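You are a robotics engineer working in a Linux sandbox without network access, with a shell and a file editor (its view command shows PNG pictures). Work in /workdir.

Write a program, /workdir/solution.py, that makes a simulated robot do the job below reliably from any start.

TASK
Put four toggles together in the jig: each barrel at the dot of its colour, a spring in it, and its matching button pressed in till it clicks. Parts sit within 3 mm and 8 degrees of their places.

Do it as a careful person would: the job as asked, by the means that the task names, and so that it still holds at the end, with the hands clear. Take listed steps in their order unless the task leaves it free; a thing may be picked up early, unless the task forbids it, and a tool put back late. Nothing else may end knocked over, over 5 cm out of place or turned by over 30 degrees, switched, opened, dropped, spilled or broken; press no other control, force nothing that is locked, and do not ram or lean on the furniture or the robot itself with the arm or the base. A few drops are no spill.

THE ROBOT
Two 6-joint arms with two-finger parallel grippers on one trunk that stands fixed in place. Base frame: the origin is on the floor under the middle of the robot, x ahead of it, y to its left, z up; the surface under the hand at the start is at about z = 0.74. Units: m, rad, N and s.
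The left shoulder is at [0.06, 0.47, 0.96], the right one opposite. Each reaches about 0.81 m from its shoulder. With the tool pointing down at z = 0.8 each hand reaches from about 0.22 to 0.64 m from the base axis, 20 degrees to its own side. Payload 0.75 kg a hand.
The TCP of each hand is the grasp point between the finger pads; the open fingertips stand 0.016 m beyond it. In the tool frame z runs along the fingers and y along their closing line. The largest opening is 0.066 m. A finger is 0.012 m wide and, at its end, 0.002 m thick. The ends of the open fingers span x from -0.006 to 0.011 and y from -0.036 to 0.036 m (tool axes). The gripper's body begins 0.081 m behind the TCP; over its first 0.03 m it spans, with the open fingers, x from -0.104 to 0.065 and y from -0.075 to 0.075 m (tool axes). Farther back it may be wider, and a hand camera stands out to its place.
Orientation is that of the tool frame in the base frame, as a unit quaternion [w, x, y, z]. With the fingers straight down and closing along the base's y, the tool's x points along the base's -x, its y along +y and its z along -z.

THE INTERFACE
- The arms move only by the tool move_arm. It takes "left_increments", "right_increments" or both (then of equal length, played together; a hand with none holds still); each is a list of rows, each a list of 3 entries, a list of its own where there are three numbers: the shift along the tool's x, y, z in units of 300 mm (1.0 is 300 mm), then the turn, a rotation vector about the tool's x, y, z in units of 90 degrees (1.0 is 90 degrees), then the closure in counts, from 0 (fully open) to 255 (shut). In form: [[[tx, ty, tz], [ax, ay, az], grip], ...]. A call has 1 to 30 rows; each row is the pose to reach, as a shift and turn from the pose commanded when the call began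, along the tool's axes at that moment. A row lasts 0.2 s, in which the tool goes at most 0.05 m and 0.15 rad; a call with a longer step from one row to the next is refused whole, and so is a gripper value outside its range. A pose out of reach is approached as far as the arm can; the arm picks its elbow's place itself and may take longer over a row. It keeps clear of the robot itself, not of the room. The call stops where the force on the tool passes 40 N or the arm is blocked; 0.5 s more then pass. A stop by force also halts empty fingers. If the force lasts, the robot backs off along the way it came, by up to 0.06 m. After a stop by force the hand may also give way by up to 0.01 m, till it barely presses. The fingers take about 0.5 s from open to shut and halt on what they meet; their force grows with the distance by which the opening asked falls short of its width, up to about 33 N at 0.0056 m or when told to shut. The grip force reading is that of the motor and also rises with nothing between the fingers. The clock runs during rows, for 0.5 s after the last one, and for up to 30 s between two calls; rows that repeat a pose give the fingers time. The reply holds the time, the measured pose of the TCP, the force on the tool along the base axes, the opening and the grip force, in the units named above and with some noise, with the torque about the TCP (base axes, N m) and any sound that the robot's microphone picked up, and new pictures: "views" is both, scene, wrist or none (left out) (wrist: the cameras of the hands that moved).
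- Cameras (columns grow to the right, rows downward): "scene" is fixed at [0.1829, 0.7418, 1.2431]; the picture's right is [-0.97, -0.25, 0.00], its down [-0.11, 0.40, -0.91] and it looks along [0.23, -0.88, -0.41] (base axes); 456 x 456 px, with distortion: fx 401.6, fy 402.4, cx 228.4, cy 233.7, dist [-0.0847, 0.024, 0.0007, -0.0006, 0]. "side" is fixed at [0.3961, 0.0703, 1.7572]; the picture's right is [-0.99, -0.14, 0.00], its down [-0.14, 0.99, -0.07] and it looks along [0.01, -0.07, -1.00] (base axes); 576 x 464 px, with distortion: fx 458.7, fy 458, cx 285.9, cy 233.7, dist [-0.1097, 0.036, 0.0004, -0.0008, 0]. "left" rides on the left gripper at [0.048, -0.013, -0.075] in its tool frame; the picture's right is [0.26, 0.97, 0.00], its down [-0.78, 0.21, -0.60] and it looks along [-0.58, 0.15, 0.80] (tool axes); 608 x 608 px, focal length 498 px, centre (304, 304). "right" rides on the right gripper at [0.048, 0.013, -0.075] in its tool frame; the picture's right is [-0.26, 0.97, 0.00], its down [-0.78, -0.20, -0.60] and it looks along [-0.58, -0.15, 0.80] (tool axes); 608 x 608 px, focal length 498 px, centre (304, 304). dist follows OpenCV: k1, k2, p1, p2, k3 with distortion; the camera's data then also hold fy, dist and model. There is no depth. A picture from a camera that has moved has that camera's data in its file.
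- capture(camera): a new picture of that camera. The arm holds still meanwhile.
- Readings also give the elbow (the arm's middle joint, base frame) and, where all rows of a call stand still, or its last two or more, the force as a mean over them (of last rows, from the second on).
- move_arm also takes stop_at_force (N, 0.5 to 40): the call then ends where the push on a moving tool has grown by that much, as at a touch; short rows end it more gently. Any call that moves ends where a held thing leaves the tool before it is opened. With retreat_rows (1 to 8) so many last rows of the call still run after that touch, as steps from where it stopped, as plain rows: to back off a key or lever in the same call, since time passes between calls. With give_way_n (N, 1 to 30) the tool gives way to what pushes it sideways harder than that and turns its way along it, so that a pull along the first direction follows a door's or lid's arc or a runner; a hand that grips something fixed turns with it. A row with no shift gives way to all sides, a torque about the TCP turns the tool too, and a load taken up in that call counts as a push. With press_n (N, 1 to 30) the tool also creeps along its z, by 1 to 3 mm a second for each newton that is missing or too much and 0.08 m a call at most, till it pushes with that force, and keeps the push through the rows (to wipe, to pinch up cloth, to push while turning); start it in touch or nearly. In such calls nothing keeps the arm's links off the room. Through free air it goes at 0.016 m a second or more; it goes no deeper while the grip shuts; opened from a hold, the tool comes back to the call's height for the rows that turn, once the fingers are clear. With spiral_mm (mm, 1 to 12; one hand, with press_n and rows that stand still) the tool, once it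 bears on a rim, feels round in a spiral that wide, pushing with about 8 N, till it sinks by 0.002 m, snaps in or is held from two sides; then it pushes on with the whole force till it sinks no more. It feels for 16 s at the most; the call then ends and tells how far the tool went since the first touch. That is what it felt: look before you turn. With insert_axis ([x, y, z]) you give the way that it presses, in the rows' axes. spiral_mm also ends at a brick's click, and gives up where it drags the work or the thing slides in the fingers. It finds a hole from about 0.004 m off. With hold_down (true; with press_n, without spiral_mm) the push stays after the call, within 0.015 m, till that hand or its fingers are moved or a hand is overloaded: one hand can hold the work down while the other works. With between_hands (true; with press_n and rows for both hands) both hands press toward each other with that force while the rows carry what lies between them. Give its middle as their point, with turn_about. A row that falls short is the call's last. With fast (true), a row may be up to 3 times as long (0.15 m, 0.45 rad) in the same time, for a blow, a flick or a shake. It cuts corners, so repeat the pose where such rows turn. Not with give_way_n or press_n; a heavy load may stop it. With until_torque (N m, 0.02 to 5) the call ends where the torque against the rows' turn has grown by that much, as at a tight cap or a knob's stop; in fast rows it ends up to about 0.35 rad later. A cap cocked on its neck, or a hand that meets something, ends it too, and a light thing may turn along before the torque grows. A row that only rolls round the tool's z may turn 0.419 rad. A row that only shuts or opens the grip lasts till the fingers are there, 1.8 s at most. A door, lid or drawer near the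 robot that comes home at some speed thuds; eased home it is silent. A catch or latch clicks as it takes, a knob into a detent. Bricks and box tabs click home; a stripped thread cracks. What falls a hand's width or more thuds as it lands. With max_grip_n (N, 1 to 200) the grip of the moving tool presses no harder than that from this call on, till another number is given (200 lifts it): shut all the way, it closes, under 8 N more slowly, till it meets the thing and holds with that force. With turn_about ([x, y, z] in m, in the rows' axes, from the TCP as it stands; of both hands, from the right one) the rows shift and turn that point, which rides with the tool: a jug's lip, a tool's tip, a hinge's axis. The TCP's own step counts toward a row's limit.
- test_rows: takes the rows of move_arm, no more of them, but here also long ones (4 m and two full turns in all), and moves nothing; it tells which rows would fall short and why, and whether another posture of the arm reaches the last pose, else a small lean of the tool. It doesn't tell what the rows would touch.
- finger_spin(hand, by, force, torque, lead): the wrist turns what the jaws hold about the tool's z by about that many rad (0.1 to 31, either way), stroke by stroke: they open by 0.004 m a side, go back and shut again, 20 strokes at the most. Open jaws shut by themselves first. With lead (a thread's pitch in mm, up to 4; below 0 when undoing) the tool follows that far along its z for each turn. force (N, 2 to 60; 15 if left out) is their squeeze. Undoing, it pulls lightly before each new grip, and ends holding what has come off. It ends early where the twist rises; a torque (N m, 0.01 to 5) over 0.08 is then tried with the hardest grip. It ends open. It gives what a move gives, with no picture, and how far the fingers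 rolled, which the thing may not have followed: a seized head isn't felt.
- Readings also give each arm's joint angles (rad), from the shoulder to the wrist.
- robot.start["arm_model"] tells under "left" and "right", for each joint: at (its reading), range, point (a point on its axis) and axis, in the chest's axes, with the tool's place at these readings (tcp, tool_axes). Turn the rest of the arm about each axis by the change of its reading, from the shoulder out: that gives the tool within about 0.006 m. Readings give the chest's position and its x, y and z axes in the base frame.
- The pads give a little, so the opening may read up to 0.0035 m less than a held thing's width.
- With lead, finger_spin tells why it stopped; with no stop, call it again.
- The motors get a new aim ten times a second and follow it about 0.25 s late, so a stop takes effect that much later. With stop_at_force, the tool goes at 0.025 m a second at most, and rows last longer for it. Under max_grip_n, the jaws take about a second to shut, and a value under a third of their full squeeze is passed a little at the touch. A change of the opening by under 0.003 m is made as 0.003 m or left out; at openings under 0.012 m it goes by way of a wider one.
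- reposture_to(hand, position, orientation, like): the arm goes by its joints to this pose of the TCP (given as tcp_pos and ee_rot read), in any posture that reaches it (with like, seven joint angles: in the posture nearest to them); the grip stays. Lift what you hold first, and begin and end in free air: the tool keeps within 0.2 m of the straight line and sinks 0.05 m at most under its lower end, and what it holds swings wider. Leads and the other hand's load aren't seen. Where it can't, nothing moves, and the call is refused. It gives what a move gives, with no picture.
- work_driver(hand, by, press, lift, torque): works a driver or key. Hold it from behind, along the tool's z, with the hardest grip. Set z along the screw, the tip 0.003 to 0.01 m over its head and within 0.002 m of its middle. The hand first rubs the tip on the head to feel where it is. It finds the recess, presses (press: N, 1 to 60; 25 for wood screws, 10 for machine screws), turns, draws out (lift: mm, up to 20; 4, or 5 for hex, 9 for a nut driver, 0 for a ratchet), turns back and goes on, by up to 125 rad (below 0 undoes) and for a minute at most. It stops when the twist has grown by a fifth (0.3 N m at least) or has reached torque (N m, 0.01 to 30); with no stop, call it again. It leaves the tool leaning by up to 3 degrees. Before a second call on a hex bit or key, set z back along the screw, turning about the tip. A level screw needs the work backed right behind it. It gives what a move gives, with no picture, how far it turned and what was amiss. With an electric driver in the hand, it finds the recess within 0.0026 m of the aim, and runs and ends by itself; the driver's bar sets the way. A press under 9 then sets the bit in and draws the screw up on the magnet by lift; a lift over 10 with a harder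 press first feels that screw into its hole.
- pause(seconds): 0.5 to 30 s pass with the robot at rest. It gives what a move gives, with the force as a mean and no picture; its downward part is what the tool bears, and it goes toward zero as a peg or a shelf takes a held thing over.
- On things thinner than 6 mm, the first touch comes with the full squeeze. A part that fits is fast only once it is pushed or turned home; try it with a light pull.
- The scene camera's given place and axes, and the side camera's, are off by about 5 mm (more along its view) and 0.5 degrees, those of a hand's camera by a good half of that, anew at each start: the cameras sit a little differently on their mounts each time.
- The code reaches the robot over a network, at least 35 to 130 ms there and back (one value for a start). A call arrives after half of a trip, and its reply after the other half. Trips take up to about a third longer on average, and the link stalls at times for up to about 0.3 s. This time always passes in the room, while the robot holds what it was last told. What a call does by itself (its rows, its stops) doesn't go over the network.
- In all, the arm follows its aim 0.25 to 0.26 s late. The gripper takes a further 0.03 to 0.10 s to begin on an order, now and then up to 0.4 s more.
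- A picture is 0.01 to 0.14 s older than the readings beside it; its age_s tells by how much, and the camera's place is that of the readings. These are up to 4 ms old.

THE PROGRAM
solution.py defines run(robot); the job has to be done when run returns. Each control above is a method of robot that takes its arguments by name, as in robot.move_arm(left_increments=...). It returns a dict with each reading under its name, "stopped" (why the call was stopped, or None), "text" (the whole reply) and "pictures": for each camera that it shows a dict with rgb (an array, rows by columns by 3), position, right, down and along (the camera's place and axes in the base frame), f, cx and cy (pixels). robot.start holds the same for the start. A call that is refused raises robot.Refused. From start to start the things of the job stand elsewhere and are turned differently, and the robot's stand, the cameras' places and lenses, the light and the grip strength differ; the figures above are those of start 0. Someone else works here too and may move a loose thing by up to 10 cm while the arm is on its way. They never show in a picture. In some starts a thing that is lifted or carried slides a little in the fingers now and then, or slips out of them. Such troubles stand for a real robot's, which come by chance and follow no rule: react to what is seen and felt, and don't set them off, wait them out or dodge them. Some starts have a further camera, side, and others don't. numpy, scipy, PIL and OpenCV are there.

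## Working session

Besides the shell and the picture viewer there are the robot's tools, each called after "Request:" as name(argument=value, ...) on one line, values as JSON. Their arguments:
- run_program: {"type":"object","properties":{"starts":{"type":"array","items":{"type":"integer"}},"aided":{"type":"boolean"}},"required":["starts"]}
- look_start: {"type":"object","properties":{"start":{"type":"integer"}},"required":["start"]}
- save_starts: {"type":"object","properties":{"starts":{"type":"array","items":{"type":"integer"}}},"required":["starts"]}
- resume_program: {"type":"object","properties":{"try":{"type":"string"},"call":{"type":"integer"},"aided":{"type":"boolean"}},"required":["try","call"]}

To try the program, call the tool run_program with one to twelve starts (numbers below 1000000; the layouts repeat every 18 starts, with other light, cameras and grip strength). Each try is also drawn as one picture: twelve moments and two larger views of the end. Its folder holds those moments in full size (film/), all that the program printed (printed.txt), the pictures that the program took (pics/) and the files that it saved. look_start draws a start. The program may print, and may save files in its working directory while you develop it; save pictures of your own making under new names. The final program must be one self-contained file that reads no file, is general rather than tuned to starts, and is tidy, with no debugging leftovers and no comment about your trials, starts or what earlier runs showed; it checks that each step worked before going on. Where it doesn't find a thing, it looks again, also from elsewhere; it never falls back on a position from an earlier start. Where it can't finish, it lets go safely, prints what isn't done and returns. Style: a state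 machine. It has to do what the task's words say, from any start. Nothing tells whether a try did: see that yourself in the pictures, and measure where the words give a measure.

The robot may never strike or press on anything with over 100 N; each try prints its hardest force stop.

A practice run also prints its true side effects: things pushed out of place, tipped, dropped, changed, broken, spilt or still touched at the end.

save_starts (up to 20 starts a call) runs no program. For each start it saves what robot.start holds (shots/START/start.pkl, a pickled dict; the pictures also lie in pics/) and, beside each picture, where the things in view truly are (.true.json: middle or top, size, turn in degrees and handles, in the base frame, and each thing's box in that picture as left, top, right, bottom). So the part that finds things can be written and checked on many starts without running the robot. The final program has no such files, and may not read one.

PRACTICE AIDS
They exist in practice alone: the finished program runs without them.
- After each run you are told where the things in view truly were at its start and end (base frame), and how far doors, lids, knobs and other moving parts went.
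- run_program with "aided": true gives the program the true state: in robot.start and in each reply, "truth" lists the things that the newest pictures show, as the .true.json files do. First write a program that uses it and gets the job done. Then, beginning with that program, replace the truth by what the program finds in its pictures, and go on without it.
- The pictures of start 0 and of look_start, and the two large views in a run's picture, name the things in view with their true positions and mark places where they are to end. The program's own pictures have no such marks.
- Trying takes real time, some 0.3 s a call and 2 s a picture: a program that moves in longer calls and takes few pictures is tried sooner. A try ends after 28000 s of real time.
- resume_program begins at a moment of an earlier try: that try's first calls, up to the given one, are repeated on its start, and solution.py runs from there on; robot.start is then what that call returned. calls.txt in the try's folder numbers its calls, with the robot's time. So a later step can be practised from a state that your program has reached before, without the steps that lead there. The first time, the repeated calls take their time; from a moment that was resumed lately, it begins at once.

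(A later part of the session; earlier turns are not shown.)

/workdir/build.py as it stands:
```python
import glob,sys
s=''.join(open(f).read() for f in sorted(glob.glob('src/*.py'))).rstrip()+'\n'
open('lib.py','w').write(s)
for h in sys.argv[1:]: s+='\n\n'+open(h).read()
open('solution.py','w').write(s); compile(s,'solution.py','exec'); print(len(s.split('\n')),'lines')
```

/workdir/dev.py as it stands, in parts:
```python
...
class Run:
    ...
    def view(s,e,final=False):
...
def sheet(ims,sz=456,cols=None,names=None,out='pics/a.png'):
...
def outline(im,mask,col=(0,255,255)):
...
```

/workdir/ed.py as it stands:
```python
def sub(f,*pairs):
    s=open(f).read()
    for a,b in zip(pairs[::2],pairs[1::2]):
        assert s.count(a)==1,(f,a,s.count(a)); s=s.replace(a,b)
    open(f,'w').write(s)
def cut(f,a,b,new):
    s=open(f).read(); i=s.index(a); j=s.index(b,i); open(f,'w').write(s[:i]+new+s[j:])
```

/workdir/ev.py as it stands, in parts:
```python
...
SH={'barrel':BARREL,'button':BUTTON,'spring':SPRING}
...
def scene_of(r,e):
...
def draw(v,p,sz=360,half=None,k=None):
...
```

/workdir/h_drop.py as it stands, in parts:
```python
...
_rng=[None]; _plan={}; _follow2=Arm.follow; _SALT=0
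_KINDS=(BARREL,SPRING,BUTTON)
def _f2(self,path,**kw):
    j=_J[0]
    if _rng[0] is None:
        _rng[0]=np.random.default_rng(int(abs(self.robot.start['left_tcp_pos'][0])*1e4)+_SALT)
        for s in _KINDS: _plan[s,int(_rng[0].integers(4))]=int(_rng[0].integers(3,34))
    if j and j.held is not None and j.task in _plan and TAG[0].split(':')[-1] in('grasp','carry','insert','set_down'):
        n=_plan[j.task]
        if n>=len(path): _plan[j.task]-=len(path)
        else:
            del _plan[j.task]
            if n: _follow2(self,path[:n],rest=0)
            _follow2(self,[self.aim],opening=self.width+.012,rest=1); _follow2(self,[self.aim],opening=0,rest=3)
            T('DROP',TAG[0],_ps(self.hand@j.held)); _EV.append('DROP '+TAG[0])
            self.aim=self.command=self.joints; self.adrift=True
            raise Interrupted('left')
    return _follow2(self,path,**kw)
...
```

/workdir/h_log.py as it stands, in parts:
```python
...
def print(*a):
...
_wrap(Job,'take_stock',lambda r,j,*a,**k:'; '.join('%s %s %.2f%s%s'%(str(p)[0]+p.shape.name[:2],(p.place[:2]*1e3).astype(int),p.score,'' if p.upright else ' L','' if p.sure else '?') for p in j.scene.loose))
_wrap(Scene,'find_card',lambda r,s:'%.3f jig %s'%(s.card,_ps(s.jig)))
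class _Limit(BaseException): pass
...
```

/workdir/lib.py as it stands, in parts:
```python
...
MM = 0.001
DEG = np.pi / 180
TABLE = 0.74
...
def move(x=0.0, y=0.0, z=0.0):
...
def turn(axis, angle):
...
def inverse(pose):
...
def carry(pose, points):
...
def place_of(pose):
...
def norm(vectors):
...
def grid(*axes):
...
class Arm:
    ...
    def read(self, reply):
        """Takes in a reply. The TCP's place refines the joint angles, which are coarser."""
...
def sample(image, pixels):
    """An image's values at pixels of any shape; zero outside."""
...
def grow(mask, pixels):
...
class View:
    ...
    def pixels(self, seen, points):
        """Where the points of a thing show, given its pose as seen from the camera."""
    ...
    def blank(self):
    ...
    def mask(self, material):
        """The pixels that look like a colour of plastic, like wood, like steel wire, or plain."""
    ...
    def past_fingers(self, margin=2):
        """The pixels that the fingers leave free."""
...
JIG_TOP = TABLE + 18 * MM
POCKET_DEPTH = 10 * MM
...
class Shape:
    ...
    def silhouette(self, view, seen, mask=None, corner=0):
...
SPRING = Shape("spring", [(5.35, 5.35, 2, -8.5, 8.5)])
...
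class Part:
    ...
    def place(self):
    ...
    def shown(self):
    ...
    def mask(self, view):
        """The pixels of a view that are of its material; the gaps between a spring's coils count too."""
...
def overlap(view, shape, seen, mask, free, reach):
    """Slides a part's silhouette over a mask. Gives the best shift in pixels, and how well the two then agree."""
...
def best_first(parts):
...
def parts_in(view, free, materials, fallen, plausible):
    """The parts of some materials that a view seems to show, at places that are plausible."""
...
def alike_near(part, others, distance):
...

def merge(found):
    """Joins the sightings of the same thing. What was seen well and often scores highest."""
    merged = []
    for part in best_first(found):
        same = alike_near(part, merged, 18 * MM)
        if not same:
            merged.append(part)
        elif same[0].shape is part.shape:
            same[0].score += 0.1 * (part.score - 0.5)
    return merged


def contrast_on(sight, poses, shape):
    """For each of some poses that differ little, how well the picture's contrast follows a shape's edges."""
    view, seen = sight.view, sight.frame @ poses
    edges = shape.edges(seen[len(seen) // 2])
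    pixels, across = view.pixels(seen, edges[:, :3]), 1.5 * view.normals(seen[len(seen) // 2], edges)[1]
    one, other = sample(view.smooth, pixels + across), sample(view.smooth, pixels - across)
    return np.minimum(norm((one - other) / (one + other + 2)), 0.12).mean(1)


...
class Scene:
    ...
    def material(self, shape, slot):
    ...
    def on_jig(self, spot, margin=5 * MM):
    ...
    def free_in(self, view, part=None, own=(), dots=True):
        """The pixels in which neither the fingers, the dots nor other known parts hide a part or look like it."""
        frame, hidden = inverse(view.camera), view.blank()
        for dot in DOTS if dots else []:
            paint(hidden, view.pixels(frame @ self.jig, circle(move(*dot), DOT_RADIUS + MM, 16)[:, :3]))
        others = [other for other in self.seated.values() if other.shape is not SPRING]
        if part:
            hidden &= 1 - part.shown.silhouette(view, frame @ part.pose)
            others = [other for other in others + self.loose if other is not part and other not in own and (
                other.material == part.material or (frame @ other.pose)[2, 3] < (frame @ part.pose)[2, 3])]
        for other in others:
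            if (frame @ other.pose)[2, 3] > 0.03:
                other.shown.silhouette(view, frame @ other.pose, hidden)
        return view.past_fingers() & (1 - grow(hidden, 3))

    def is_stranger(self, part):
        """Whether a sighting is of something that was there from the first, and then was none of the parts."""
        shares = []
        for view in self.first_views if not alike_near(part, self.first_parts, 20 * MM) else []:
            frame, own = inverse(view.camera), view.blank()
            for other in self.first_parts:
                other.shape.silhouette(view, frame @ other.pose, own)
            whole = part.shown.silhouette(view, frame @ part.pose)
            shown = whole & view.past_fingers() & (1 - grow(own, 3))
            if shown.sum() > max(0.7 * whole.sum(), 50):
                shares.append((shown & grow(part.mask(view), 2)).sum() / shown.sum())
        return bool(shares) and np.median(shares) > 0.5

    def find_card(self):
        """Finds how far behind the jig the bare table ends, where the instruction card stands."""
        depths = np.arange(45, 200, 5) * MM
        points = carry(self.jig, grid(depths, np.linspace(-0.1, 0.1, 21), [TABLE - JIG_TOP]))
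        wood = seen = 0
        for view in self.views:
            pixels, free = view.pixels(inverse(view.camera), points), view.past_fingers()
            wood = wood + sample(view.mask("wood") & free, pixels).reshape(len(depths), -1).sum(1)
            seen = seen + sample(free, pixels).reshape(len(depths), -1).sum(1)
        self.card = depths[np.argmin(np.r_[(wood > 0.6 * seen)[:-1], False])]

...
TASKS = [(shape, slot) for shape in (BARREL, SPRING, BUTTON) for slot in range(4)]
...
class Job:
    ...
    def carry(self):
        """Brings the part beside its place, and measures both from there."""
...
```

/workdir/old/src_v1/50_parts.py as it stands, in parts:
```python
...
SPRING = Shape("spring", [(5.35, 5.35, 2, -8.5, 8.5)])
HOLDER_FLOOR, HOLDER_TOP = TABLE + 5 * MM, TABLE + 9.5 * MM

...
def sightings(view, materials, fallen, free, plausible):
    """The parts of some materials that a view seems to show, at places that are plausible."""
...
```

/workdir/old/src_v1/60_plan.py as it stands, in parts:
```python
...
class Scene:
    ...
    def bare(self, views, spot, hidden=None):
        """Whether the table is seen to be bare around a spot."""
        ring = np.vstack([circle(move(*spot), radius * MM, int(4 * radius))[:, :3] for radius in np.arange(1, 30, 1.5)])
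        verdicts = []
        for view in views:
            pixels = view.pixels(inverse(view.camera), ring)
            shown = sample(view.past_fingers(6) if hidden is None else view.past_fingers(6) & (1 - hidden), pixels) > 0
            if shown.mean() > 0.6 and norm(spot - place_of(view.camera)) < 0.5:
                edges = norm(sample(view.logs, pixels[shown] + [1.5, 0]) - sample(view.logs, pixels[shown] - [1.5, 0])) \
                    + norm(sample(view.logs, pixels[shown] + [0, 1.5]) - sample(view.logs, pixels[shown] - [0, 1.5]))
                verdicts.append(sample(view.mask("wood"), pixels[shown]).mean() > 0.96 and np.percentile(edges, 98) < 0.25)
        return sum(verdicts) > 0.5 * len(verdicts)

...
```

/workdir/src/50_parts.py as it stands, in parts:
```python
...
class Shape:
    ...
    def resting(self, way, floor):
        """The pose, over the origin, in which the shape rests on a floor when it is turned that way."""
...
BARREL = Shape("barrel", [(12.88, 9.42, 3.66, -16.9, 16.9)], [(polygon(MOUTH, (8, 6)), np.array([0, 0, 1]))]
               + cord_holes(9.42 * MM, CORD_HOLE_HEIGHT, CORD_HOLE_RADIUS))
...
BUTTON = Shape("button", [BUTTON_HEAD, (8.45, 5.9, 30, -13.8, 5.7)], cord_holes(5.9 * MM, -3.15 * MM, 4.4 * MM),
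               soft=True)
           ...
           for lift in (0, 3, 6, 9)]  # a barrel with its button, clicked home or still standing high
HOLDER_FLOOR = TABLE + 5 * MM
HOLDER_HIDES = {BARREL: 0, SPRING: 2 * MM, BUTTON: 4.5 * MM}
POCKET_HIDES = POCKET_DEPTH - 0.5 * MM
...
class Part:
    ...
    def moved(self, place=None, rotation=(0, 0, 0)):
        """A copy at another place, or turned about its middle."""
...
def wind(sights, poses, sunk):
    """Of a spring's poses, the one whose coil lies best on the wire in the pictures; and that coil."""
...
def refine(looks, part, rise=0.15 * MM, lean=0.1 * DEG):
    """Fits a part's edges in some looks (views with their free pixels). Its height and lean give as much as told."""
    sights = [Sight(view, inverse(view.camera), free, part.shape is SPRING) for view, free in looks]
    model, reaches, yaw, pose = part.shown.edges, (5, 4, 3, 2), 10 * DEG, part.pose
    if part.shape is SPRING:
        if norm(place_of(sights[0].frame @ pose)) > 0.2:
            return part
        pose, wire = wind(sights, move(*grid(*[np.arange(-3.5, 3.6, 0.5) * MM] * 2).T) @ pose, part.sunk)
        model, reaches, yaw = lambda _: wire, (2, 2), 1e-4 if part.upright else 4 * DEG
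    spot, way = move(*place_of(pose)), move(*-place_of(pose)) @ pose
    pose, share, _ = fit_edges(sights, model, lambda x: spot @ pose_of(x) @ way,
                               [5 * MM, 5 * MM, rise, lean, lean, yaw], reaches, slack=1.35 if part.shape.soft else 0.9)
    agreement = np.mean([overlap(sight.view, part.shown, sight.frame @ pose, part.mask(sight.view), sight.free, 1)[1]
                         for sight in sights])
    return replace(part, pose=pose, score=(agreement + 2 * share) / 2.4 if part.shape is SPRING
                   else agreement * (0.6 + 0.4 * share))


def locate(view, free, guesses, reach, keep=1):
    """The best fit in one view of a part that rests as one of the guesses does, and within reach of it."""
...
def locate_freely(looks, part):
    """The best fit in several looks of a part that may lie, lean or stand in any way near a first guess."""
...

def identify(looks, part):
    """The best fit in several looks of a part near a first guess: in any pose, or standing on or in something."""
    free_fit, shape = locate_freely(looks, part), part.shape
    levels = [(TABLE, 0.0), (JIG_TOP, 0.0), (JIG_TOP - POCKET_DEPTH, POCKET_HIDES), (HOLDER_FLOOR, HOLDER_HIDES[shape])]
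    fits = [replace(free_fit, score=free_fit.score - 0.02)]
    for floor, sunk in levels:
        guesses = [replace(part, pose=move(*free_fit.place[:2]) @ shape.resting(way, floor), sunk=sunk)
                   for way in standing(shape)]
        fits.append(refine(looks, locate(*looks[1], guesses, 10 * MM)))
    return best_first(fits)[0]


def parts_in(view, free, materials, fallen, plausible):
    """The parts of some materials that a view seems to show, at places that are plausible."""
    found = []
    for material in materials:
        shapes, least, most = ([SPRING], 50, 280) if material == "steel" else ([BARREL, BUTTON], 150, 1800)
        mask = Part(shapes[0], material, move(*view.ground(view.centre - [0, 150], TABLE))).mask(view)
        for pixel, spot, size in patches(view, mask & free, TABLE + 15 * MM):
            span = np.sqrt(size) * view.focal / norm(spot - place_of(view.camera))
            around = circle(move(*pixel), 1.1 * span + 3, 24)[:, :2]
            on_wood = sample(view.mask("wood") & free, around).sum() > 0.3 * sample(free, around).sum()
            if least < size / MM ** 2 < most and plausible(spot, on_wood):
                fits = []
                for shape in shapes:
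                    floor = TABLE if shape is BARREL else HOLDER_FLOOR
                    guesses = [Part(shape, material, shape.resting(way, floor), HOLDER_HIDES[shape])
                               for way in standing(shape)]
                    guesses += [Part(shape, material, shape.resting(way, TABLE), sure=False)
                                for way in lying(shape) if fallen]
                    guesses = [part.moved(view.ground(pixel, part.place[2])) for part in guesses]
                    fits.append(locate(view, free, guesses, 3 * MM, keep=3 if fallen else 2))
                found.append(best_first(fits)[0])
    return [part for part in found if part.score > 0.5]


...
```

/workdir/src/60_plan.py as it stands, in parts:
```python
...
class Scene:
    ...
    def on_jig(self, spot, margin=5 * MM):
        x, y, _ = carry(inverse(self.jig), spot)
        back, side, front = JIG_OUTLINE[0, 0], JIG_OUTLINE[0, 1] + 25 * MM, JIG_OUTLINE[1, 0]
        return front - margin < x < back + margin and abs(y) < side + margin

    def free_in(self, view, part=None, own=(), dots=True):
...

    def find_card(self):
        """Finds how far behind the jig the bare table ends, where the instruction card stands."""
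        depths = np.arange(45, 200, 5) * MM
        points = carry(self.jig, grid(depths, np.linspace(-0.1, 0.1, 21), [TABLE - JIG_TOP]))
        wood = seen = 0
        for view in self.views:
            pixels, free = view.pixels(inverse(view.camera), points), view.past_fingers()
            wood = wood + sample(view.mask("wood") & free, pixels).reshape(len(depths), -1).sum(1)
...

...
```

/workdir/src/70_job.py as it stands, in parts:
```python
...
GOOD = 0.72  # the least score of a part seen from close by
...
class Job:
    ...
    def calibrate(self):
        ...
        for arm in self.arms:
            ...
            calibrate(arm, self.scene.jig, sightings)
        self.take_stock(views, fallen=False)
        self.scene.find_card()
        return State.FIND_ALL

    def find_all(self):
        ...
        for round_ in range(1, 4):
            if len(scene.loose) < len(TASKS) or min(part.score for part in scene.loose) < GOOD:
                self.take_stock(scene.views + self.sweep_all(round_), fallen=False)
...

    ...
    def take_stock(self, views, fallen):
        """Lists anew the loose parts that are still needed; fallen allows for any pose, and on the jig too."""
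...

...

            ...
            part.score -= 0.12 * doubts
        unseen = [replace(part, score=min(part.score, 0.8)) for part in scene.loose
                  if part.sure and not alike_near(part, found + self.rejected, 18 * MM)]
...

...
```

```bash
cd /workdir && for s in 16 3 7; do echo "#### $s"; sed -n '/^DROP sp/,/^== [a-z]* button/p' runs/019_start$s/trace.txt | grep 'DROP\|take_stock\|identify\|steel_sh' | sed 's/[a-z]bu \[[^;]*;\? \?//g' | cut -c1-170; done
```

```text
#### 16
DROP sp3:carry [374.1 -58.6 822.8] y77 t2
    take_stock ssp [332 -72] 0.90 L?; 
    identify n3 spring [326.7 -67.5 753.5] y-0 t0 k2 s0.04 | err[-9.3 75.5  7.5] dy0 tt90
    take_stock ssp [ 337 -140] 0.75 L?
    identify n3 spring [ 337.3 -141.3  745.7] y-155 t89 k0 s0.71 | err[ 1.3  1.7 -0.3] dy0 tt90
    take_stock ssp [ 340 -145] 0.62?
    identify n3 spring [ 337.  -141.4  747.7] y-91 t32 k0 s0.54 | err[1.  1.6 1.7] dy0 tt90
    take_stock ssp [411 105] 0.68 L?
    identify n3 spring [428.3 106.6 753.7] y-84 t43 k0 s0.23 | err[-9.7 38.6 -5.3] dy0 tt0
    take_stock ssp [460 -21] 0.75 L?
    identify n3 spring [441.2 -20.8 776.6] y24 t51 k0 s0.17 | err[ 3.2 15.2 17.6] dy0 tt0
    take_stock ssp [464 -50] 0.59 L?
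    identify n3 spring [464.5 -83.2 752.4] y-22 t61 k0 s0.07 | err[ 26.5 -47.2  -6.6] dy0 tt0
    take_stock ssp [422  90] 0.58 L?
    identify n3 spring [422.9 101.8 760.8] y-53 t43 k0 s0.16 | err[-15.1  33.8   1.8] dy0 tt0
    take_stock ssp [ 412 -122] 0.67 L?
#### 3
DROP sp2:insert [431.7  13.  799.5] y-92 t0
    steel_share 0.000 n24
    steel_share 0.000 n43
    take_stock ssp [457  23] 0.79 L?; ssp [543  15] 0.78 L?
    identify n3 spring [463.5  37.2 748.2] y166 t37 k0 s0.06 | err[ 29.3 -25.8 -10.8] dy0 tt0
    take_stock ssp [240  55] 0.95; ssp [432 155] 0.82 L?; 
    steel_share 0.536 n33
    identify n3 spring [426.4 152.1 755.3] y-123 t38 k0 s0.23 | err[-8.3 35.1 -3.7] dy0 tt0
    take_stock ssp [543  16] 0.71 L?
    identify n3 spring [544.1  14.8 746.2] y-90 t86 k0 s0.70 | err[ 0.3 -0.3  0.2] dy0 tt90
    take_stock ssp [544  13] 0.68 L?
    identify n3 spring [544.3  14.6 746.4] y91 t88 k0 s0.73 | err[ 0.6 -0.5  0.4] dy0 tt90
    take_stock ssp [430 156] 0.70 L?; 
    identify n3 spring [427.8 153.2 753.4] y-72 t38 k0 s0.22 | err[-6.9 36.1 -5.6] dy0 tt0
    take_stock ssp [460 -29] 0.72 L?
    identify n3 spring [449.6 -48.6 739.9] y18 t38 k0 s0.06 | err[ 14.8 -60.7 -19.1] dy0 tt0
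    take_stock ssp [595 -83] 0.70 L?
    identify n3 spring [601.6 -91.  753.1] y-93 t51 k0 s0.08 | err[  57.8 -106.1    7.1] dy0 tt90
    take_stock ssp [434 100] 0.79 L?
    identify n3 spring [406.7  88.1 732.8] y-159 t43 k0 s0.09 | err[-27.5  25.  -26.2] dy0 tt0
    take_stock ssp [545  14] 0.68 L?
    identify n3 spring [544.3  14.6 746.1] y88 t89 k0 s0.75 | err[ 0.5 -0.5  0.1] dy0 tt90
    take_stock ssp [407 151] 0.64 L?
#### 7
DROP sp1:carry [ 405.2 -177.7  800.7] y90 t0
    take_stock ssp [ 382 -222] 1.02; ssp [ 389 -151] 0.99; ssp [ 423 -180] 0.72 L?
    steel_share 0.206 n57
    steel_share 0.320 n55
    identify n3 spring [ 423.4 -180.1  745.9] y90 t89 k0 s0.65 | err[-0.2 -0.4 -0.1] dy0 tt90
    take_stock ssp [ 685 -147] 0.82 L?
    identify n3 spring [ 692.7 -166.9  760.2] y-64 t53 k0 s0.58 | err[160.1  22.1   1.2] dy0 tt0
    take_stock ssp [ 423 -180] 0.55 L?
    identify n3 spring [ 423.1 -179.8  746. ] y88 t90 k0 s0.69 | err[-0.6 -0.1  0. ] dy0 tt90
    take_stock ssp [ 422 -180] 0.54 L?
    identify n3 spring [ 422.6 -180.6  745.5] y86 t81 k0 s0.55 | err[-1.1 -0.9 -0.5] dy0 tt90
    take_stock 
    take_stock ssp [ 560 -213] 0.56 L?
    identify n3 spring [ 543.  -193.1  770.3] y-42 t54 k0 s0.16 | err[10.4 -4.2 11.3] dy0 tt0
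    take_stock ssp [ 562 -144] 0.61 L?
    identify n3 spring [ 543.5 -142.7  768.3] y-70 t40 k0 s0.07 | err[11.4 -4.8  9.3] dy0 tt0
    take_stock ssp [ 559 -106] 0.55 L?
    identify n3 spring [564.3 -81.3 748.5] y-0 t0 k0 s0.02 | err[ 30.6   4.6 -10.5] dy0 tt0
    take_stock 
```

```bash
cd /workdir && cat > t59.py <<'EOF'
from ev import *
ims=[];names=[];S=[]
for name,c in (('019_start16',(.336,-.143,.746)),('019_start3',(.547,.018,.746)),('019_start7',(.429,-.177,.746))):
    r=Run(name); L=[t for t in r.start['truth'] if t['name']=='oval cord lock']; jig=r.d['found'][0]
    W=jig@move(-(.038+L[0]['centre'][0]),-(.272+L[0]['centre'][1]),-JIG_TOP) if L else np.eye(4); c=carry(W,c); n=0
    for e in r.log:
        if e['png'] is None or not e['tag'].startswith('sp') or e['tag'][4:] not in('survey','examine'): continue
        v=r.view(e); px=v.pixels(inverse(v.camera),c)
        if not sample(v.past_fingers(),px) or n>=9: continue
        d=norm(c-place_of(v.camera)); h=int(.022*498/d); n+=1
        m=Part(SPRING,'steel',move(*c)).mask(v)
        im=cv2.resize(cv2.getRectSubPix(v.rgb,(2*h,2*h),tuple(map(float,px))),(200,200),interpolation=2)
        mm=cv2.resize(cv2.getRectSubPix(m*255,(2*h,2*h),tuple(map(float,px))),(200,200),interpolation=1)>127
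        ims+=[im]; S+=[outline(im.copy(),mm)]; names.append('%s %.2f'%(e['tag'][4:8],d))
    while len(ims)%9: ims.append(ims[0]*0); S.append(ims[0]*0); names.append('')
    del r; gc.collect()
A=[];N=[]
for k in range(3): A+=ims[9*k:9*k+9]+S[9*k:9*k+9]; N+=names[9*k:9*k+9]+['']*9
sheet(A,200,9,N)
EOF
timeout 500 python3 t59.py
```

```text
(no output)
```

View /workdir/pics/a.png

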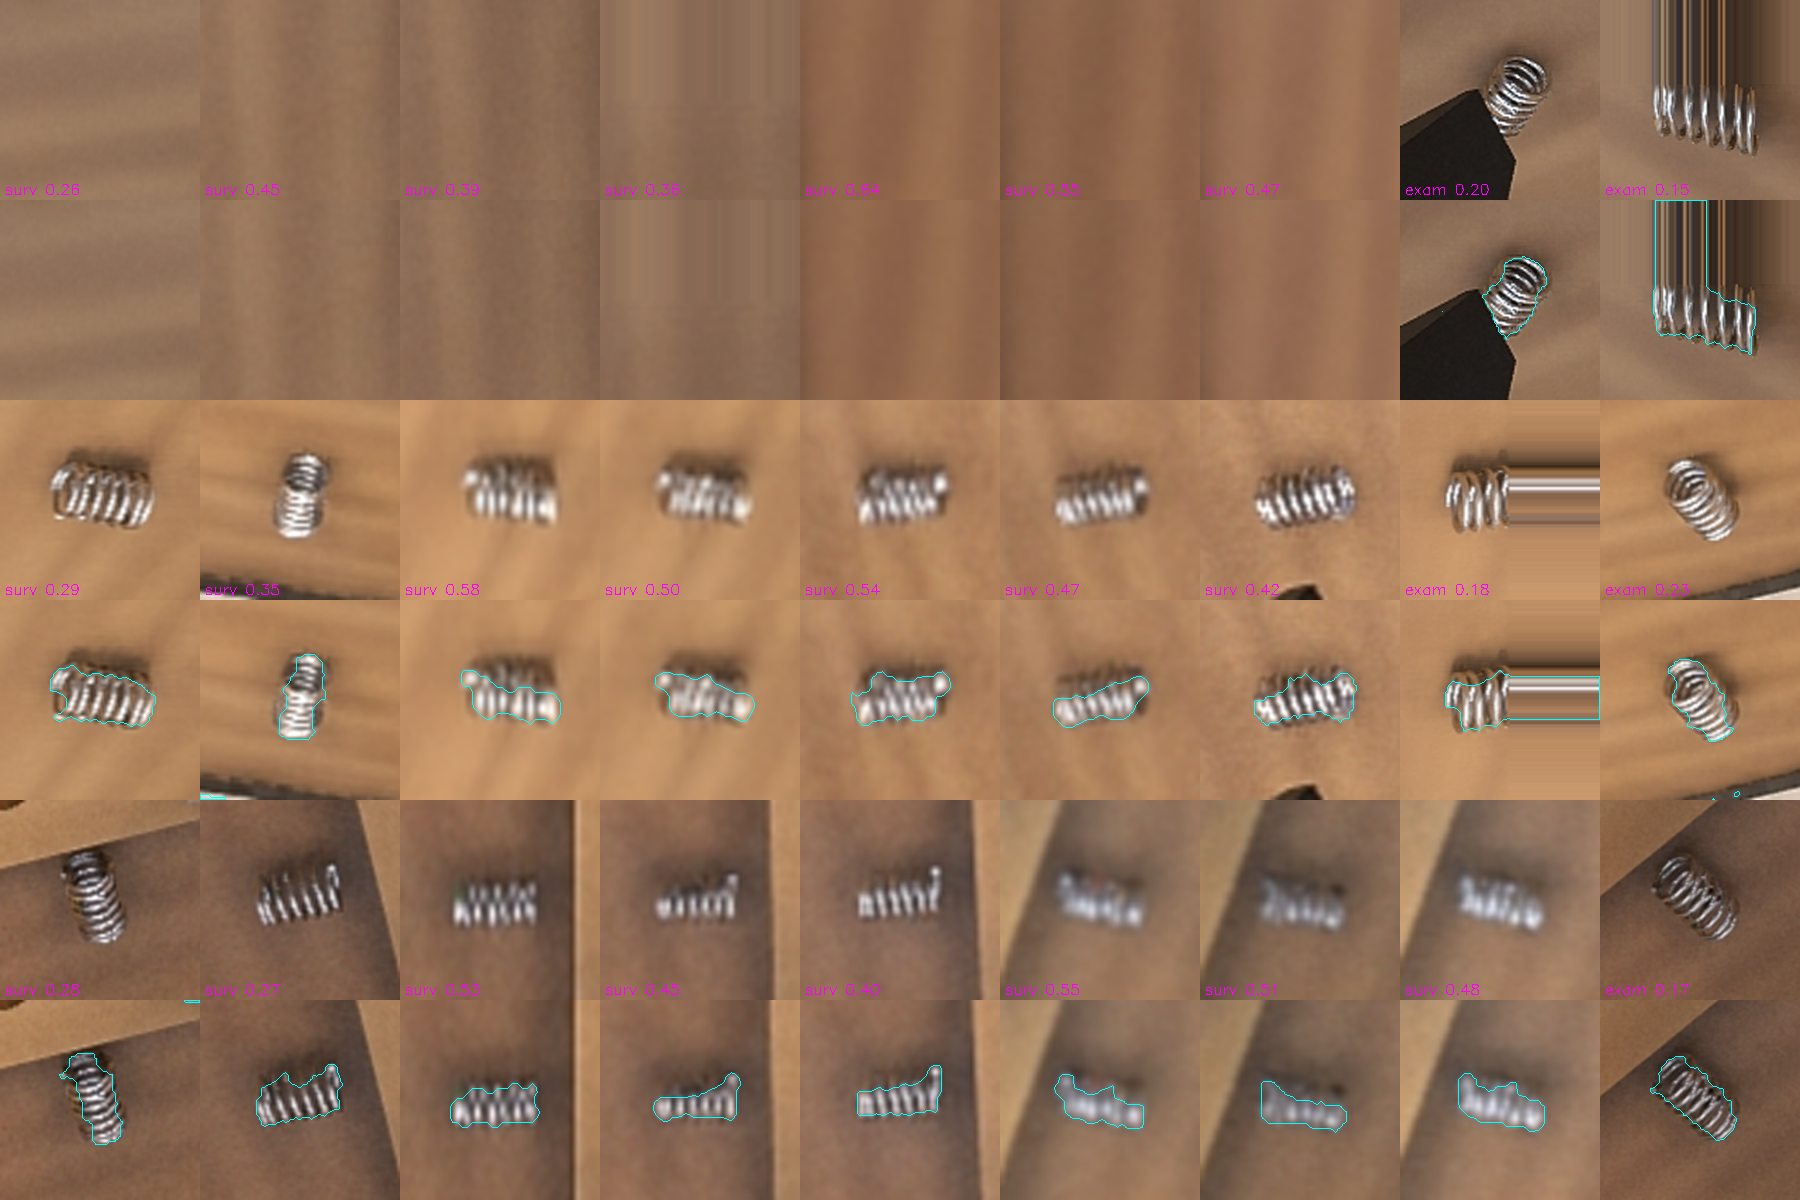

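```bash
cd /workdir && cat > t60.py <<'EOF'
from ev import *
import lib,time
def world(r):
    jig=r.d['found'][0]; L=[t for e in [r.start]+r.log for t in e['truth'] or [] if t['name']=='oval cord lock']
    return jig@move(-(.038+L[0]['centre'][0]),-(.272+L[0]['centre'][1]),-JIG_TOP) if L else np.eye(4)
def sgroups(r,key):
    G=[];last=None;lc=0
    for e in r.log:
        if e['tag'].endswith(key):
            if last!=e['tag']: G.append([])
            if e['png'] is not None: G[-1].append(e)
        last=e['tag']
    return G
def first(r):
    V=[r.view(e,True) for side in('left','right') for e in [e for e in r.log if e['side']==side and e['png'] is not None][:3]]
    V+=[r.view(e) for e in r.log if e['tag']=='find_all' and e['png'] is not None]
    return V,scene_of(r,[e for e in r.log if e['tag'].endswith('reach')][0]).loose
def truths(r,g,W):
    T={}
    for e in g:
        for t in e['truth'] or []:
            w=t['name'].split()
            if 'toggle' in w and w[-1] in SH:
                c=carry(W,t['centre']); T[w[0],w[-1],tuple((c[:2]/.01).round())]=(SH[w[-1]],'steel' if w[-1]=='spring' else w[0],c,t['tilt'])
    return list(T.values())
if __name__=='__main__':
  for name in sys.argv[1:]:
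    r=Run(name); W=world(r); FV,FP=first(r)
    for g in sgroups(r,':survey')[:6]:
        V=[r.view(e) for e in g]; sc=scene_of(r,g[-1]); sc.first_views,sc.first_parts=FV,FP; T=truths(r,g,W); t0=time.time()
        mats=sorted({sc.material(*t) for t in TASKS if t not in sc.seated})
        F=sc.sightings(V,mats,True); o=[];bad=[]
        for p in best_first(F):
            t=[t for t in T if t[1]==p.material and norm((t[2]-p.place)[:2])<.012 and not (t[0] is SPRING and abs(t[2][2]-.759)<.002)]
            if not t: bad.append('%s%s%s%.2f'%(str(p)[0],p.shape.name[:2],(p.place[:2]*1e3).astype(int),p.score))
            elif t[0][3]>10 or not p.upright or t[0][0] is not p.shape: o.append('%s%s%s t%d %.2f'%(str(p)[0],p.shape.name[:2],'' if t[0][0] is p.shape else '!',t[0][3],p.score))
            else: o.append('%.2f'%p.score)
        print(name[4:],g[0]['tag'][:3],'%.0fs'%(time.time()-t0),' '.join(o),'| FALSE',' '.join(bad[:4]),flush=True); del V; gc.collect()
    del r; gc.collect()
EOF
python3 - <<'EOF'
from ed import *
cut('src/60_plan.py','    def is_stranger(','    def find_card(','''    def sightings(self, views, materials, fallen):
        """What may be loose parts of some materials; fallen allows for any pose, and on the jig too.

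        Each counts by how well all the views bear it out, less how well the first views showed it already.
        """
        def plausible(spot, on_wood):
            return fallen if self.on_jig(spot) else on_wood and spot[0] > 0.15 and abs(spot[1]) < 0.6

        looks = [(view, self.free_in(view)) for view in views]
        before = [(view, past_parts(view, self.first_parts)) for view in self.first_views]
        found = [part for look in looks for part in parts_in(*look, materials, fallen, plausible)]
        for part in found:
            known = alike_near(part, self.first_parts, 12 * MM)
            part.score = 0.4 * part.score + 0.6 * presence(looks, part) - (0 if known else 0.6 * presence(before, part))
        return merge(found)

''')
cut('src/50_parts.py','def merge(','def contrast_on(','''def presence(looks, part):
    """How well a part's silhouette agrees with the looks that have its place in sight."""
    agreements = []
    for view, free in looks:
        seen = inverse(view.camera) @ part.pose
        if norm(place_of(seen)) < 0.6 and sample(free, view.pixels(seen, part.shape.points[::4])).mean() > 0.7:
            agreements.append(overlap(view, part.shown, seen, part.mask(view), free, 4)[1])
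    return np.mean(sorted(agreements)[len(agreements) // 4:]) if agreements else 0.0


def past_parts(view, parts):
    """The pixels that the fingers and some parts leave free."""
    frame, hidden = inverse(view.camera), view.blank()
    for part in parts:
        if (frame @ part.pose)[2, 3] > 0.03:
            part.shown.silhouette(view, frame @ part.pose, hidden)
    return view.past_fingers() & (1 - grow(hidden, 3))


def merge(found):
    """Of the sightings of the same thing, keeps the best."""
    merged = []
    for part in best_first(found):
        if not alike_near(part, merged, 15 * MM):
            merged.append(part)
    return merged


''')
sub('src/60_plan.py','''        for other in others:
            if (frame @ other.pose)[2, 3] > 0.03:
                other.shown.silhouette(view, frame @ other.pose, hidden)
        return view.past_fingers() & (1 - grow(hidden, 3))''','''        return past_parts(view, others) & (1 - grow(hidden, 3))''')
EOF
python3 build.py h_log.py; timeout 560 python3 t60.py 019_start16 019_start3 019_start7 019_start17 019_start0 019_start12 017_start17
```

```text
1885 lines
start16 ba0 59s 0.95 0.91 0.90 0.90 0.88 0.84 0.84 0.84 0.83 0.83 0.82 0.69 | FALSE gbu[331 186]0.72 rba[425 108]0.62 rba[425  73]0.55 rbu[ 400 -275]0.39
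start16 sp3 22s 0.91 0.90 0.83 0.79 ssp t90 0.74 | FALSE ssp[460   5]0.44 ssp[463 -56]0.42 ssp[460  52]0.37 ssp[459 -21]0.36
start16 sp3 25s 0.90 0.90 0.88 ssp t90 0.68 | FALSE ssp[429 111]0.37 rbu[ 395 -277]0.34 ssp[ 427 -127]0.30 gbu[ 534 -277]0.28
start16 sp3 25s 0.90 0.90 0.89 0.89 ssp t90 0.69 | FALSE ssp[ 430 -123]0.36 gbu[ 534 -282]0.29 rbu[ 401 -280]0.25 ssp[181 102]0.24
start16 sp3 48s 0.92 0.91 0.88 0.88 ssp t90 0.63 | FALSE ssp[ 202 -229]0.41 ssp[168 189]0.39 gbu[ 536 -280]0.37 ssp[463 -14]0.36
start16 sp3 33s 0.91 0.90 0.84 0.83 ssp t90 0.67 | FALSE ssp[459  51]0.43 ssp[460  34]0.41 rbu[ 400 -275]0.40 ssp[460 -50]0.34
start3 ba2 48s 0.92 0.91 0.89 0.86 0.83 0.81 0.81 0.75 gbu! t0 0.74 ssp t0 0.50 | FALSE gba[427  35]0.80 gba[429   0]0.74 ssp[239  68]0.58 ssp[236 106]0.48
start3 sp2 28s 0.92 0.90 0.87 0.83 ssp t90 0.66 ssp t0 0.48 | FALSE ssp[237  67]0.50 ssp[457  23]0.44 ssp[594 -81]0.41 ssp[424 157]0.35
start3 sp2 23s 0.91 0.90 0.90 0.89 0.88 ssp t90 0.68 | FALSE rbu[486 416]0.76 ssp[432 155]0.46 rbu[ 388 -231]0.38 ssp[423 -81]0.34
start3 sp3 32s 0.92 0.91 0.86 0.82 ssp t90 0.63 | FALSE bbu[ 343 -177]0.44 ssp[457  22]0.37 ssp[457  80]0.35 ssp[ 290 -184]0.35
start3 sp3 19s 0.90 0.90 0.90 0.89 ssp t90 0.67 | FALSE rbu[488 416]0.77 ssp[431 155]0.49 rbu[ 388 -231]0.47 ssp[423 -81]0.38
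start3 sp3 15s 0.90 ssp t90 0.66 0.27 | FALSE rbu[ 397 -237]0.47 ssp[430 156]0.36 ssp[ 577 -181]0.31 gbu[ 522 -239]0.28
start7 ba0 43s 0.95 0.94 0.91 0.91 0.90 0.90 0.86 0.84 0.80 0.79 0.76 0.71 | FALSE gbu[ 615 -442]0.77 gbu[462  19]0.69 ssp[ 393 -136]0.56 ssp[ 397 -100]0.49
start7 sp1 20s 0.90 0.89 0.88 0.88 0.81 0.79 ssp t90 0.62 | FALSE gbu[ 615 -443]0.77 ssp[ 391 -137]0.52 ssp[ 382 -236]0.43 ssp[ 693 -199]0.41
start7 sp3 23s 0.91 0.91 0.90 0.90 ssp t90 0.65 | FALSE gbu[ 615 -443]0.77 ssp[ 685 -147]0.62 rbu[ 488 -435]0.36 ssp[ 506 -277]0.32
start7 sp3 16s 0.92 0.91 0.89 0.88 ssp t90 0.61 | FALSE rbu[ 480 -433]0.46 rbu[ 491 -435]0.34 ssp[525 -43]0.30 ssp[ 561 -143]0.20
start7 sp3 15s 0.90 0.90 0.89 ssp t90 0.67 0.31 | FALSE rbu[581 212]0.37 rbu[ 491 -433]0.36 ssp[530 -47]0.26 ssp[ 558 -273]0.25
start7 sp3 30s 0.91 0.90 0.89 0.88 ssp t90 0.62 | FALSE rbu[ 361 -354]0.71 rbu[ 491 -437]0.33 ssp[ 520 -282]0.30 ssp[ 505 -279]0.15
```

```bash
cd /workdir && python3 - <<'EOF'
from ed import *
cut('src/50_parts.py','def presence(','def past_parts(','''def presence(looks, parts):
    """For each of some parts, how well its silhouette agrees with the looks that have its place in sight."""
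    agreements = [[] for _ in parts]
    for view, free in looks:
        frame = inverse(view.camera)
        for part, own in zip(parts, agreements):
            seen = frame @ part.pose
            if norm(place_of(seen)) < 0.6 and sample(free, view.pixels(seen, part.shape.points[::4])).mean() > 0.7:
                own.append(overlap(view, part.shown, seen, part.mask(view), free, 4)[1])
    return [np.mean(sorted(own)[len(own) // 4:]) if own else 0.0 for own in agreements]


''')
sub('src/50_parts.py','alike_near(part, merged, 15 * MM)','alike_near(part, merged, 20 * MM)',
'''        pose, wire = wind(sights, move(*grid(*[np.arange(-3.5, 3.6, 0.5) * MM] * 2).T) @ pose, part.sunk)
''','''        x, y, angle = grid(*[np.arange(-3.5, 3.6, 0.5) * MM] * 2, [0] if part.upright else range(-12, 13, 4)).T
        pose, wire = wind(sights, move(x, y) @ move(*part.place) @ turn("z", angle * DEG) @ part.moved(np.zeros(3)).pose,
                          part.sunk)
''')
cut('src/50_parts.py','def identify(','def parts_in(','''def identify(looks, part):
    """The best fit in several looks of a part near a first guess: in any pose, or resting on or in something."""
    free_fit, shape = locate_freely(looks, part), part.shape
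    rests = [(standing, floor, 0.0) for floor in (TABLE, HOLDER_TOP, JIG_TOP)]
    rests += [(standing, JIG_TOP - POCKET_DEPTH, POCKET_HIDES), (standing, HOLDER_FLOOR, HOLDER_HIDES[shape])]
    rests += [(lying, floor, 0.0) for floor in (TABLE, HOLDER_TOP, JIG_TOP) if shape is SPRING]
    fits = [replace(free_fit, score=free_fit.score - 0.02)]
    for ways, floor, sunk in rests:
        guesses = [replace(part, pose=move(*free_fit.place[:2]) @ shape.resting(way, floor), sunk=sunk)
                   for way in ways(shape)]
        fits += [refine(looks, locate(*look, guesses, 10 * MM)) for look in looks[:2]]
    return best_first(fits)[0]


''')
sub('src/50_parts.py','HOLDER_FLOOR = TABLE + 5 * MM','HOLDER_FLOOR, HOLDER_TOP = TABLE + 5 * MM, TABLE + 9.5 * MM')
sub('src/60_plan.py','''        for part in found:
            known = alike_near(part, self.first_parts, 12 * MM)
            part.score = 0.4 * part.score + 0.6 * presence(looks, part) - (0 if known else 0.6 * presence(before, part))
''','''        for part, now, then in zip(found, presence(looks, found), presence(before, found)):
            part.score = 0.4 * part.score + 0.6 * (now if alike_near(part, self.first_parts, 12 * MM) else now - then)
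''',
'''            return fallen if self.on_jig(spot) else on_wood and spot[0] > 0.15 and abs(spot[1]) < 0.6
''','''            x, y, _ = carry(inverse(self.jig), spot)
            on_card = x > self.card + 10 * MM and abs(y) < 0.15
            return fallen if self.on_jig(spot) else on_wood and not on_card and spot[0] > 0.15 and abs(spot[1]) < 0.6
''')
cut('src/70_job.py','''
        def plausible(spot, on_wood):''','        for part in found:\n            doubts','''        found = scene.sightings(views, materials, fallen)
''')
sub('src/70_job.py','''        self.take_stock(views, fallen=False)
        self.scene.find_card()
''','''        self.scene.find_card(views)
        self.take_stock(views, fallen=False)
''','min(part.score for part in scene.loose) < GOOD:','min(part.score for part in scene.loose) < 0.7:','min(part.score, 0.8)) for part','min(part.score, 0.7)) for part')
sub('src/60_plan.py','def find_card(self):','def find_card(self, views):','''        for view in self.views:
            pixels, free = view''','''        for view in views:
            pixels, free = view''')
sub('h_log.py','lambda r,s:\'%.3f jig','lambda r,s,v:\'%.3f jig')
EOF
python3 build.py h_log.py; cat > t61.py <<'EOF'
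from t60 import *
ims=[];names=[]
for name in sys.argv[1:]:
    r=Run(name); W=world(r)
    for g in sgroups(r,':examine'):
        if g[0]['tag'][:2]!='sp' or len(g)<2: continue
        V=[r.view(e) for e in g]; sc=scene_of(r,g[0]); T=[t for t in truths(r,g,W) if t[0] is SPRING]; t0=time.time()
        p=[q for q in sc.loose if q.shape is SPRING and norm(q.place-place_of(g[0]['part'][2]))<1e-4][0]
        L=[(v,sc.free_in(v,p)) for v in V]; f=identify(L,p); e=min([f.place-t[2] for t in T if t[3]>45] or [np.ones(3)],key=norm)
        single=[round(float(locate(*l,[f],6*MM).score),2) for l in L]
        print(name[4:],'%.0fs'%(time.time()-t0),ps(f.pose),'%.2f'%f.score,single,(e*1e3).round(1) if norm(e)<.01 else 'FALSE',flush=True)
        if norm(e)<.01: ims+=[draw(v,f,200,int(.016*498/.16)) for v in V[:3]]
    del r; gc.collect()
sheet(ims,200,9)
EOF
timeout 560 python3 t61.py 019_start16 019_start3 019_start7
```

```text
1886 lines
start16 20s [328.7 -70.9 756.5] y-0 t0 0.04 [0.0, 0.0, 0.0] FALSE
start16 30s [ 337.4 -141.4  745.4] y25 t90 0.70 [0.71, 0.88, 0.8] [ 0.2  0.1 -0.6]
start16 27s [ 336.7 -141.3  745.8] y27 t90 0.64 [0.74, 0.83, 0.75] [-0.5  0.2 -0.2]
start16 22s [427.9 106.4 754. ] y-44 t42 0.23 [0.0, 0.0, 0.0] FALSE
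start16 21s [441.2 -20.8 776.6] y24 t51 0.17 [0.0, 0.0, 0.0] FALSE
start16 23s [465.6 -80.8 751. ] y-159 t64 0.08 [0.0, 0.0, 0.0] FALSE
start16 24s [422.7 101.8 761. ] y-48 t43 0.16 [0.0, 0.0, 0.0] FALSE
start3 22s [463.1  39.8 745.4] y-0 t90 0.09 [0.0, 0.0, 0.0] FALSE
start3 22s [427.3 152.8 753.8] y-37 t39 0.21 [0.0, 0.0, 0.0] FALSE
start3 25s [544.2  15.4 745.9] y-82 t87 0.72 [0.74, 0.8, 0.78] [ 0.4  0.2 -0.1]
start3 26s [544.7  14.7 745.7] y97 t90 0.70 [0.7, 0.76, 0.71] [ 0.9 -0.4 -0.3]
start3 22s [426.9 152.5 754.8] y-119 t38 0.22 [0.0, 0.0, 0.0] FALSE
start3 21s [449.4 -48.1 739.4] y24 t35 0.10 [0.0, 0.0, 0.0] FALSE
start3 22s [599.3 -85.6 756.5] y-0 t0 0.08 [0.0, 0.0, 0.0] FALSE
start3 22s [407.1  90.5 733. ] y-168 t48 0.11 [0.0, 0.0, 0.0] FALSE
start3 26s [544.3  14.9 745.9] y92 t89 0.73 [0.67, 0.75, 0.77] [ 0.5 -0.2 -0.1]
start7 27s [ 423.3 -180.6  745.7] y84 t90 0.72 [0.69, 0.79, 0.69] [-0.4 -0.9 -0.3]
start7 9s [ 693.8 -166.9  756.5] y0 t0 0.66 [0.66, 0.46, 0.55] FALSE
start7 24s [ 423.1 -180.3  745.9] y83 t89 0.70 [0.8, 0.68, 0.69] [-0.6 -0.6 -0.1]
start7 26s [ 423.1 -180.3  745.9] y89 t90 0.69 [0.69, 0.83, 0.75] [-0.6 -0.6 -0.1]
start7 21s [ 543.  -193.1  770.3] y-42 t54 0.16 [0.0, 0.0, 0.0] FALSE
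start7 21s [ 543.9 -142.7  766.9] y-44 t41 0.08 [0.0, 0.0, 0.0] FALSE
start7 20s [564.3 -81.3 748.5] y-0 t0 0.02 [0.0, 0.0, 0.0] FALSE
```

```bash
cd /workdir && python3 - <<'EOF'
from ed import *
sub('src/50_parts.py','''    return replace(part, pose=pose, score=(agreement + 2 * share) / 2.4 if part.shape is SPRING
                   else agreement * (0.6 + 0.4 * share))
''','''    if part.shape is SPRING:
        lit = 1 if part.upright else 0.75  # a lying spring's underside is in the shade
        return replace(part, pose=pose, score=(agreement + 2 * share / lit) / 2.4)
    return replace(part, pose=pose, score=agreement * (0.6 + 0.4 * share))
''')
s=open('h_drop.py').read()
s=s.replace("for s in _KINDS: _plan[s,int(_rng[0].integers(4))]=int(_rng[0].integers(3,34))","for s in _KINDS:\n            for k in _rng[0].permutation(4)[:_PER]: _plan[s,int(k)]=int(_rng[0].integers(3,_LAST))")
s=s.replace("_KINDS=(BARREL,SPRING,BUTTON)","_KINDS=(BARREL,SPRING,BUTTON); _PER=1; _LAST=34")
open('h_drop.py','w').write(s)
open('h_cfg.py','w').write('''_KINDS=(SPRING,); _PER=2; _LAST=24; _SALT=1
_open=Job.open_tasks
Job.open_tasks=lambda j:[t for t in _open(j) if t[0] is not BUTTON]
''')
EOF
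python3 build.py h_log.py h_drop.py h_cfg.py
```

```text
1916 lines
```

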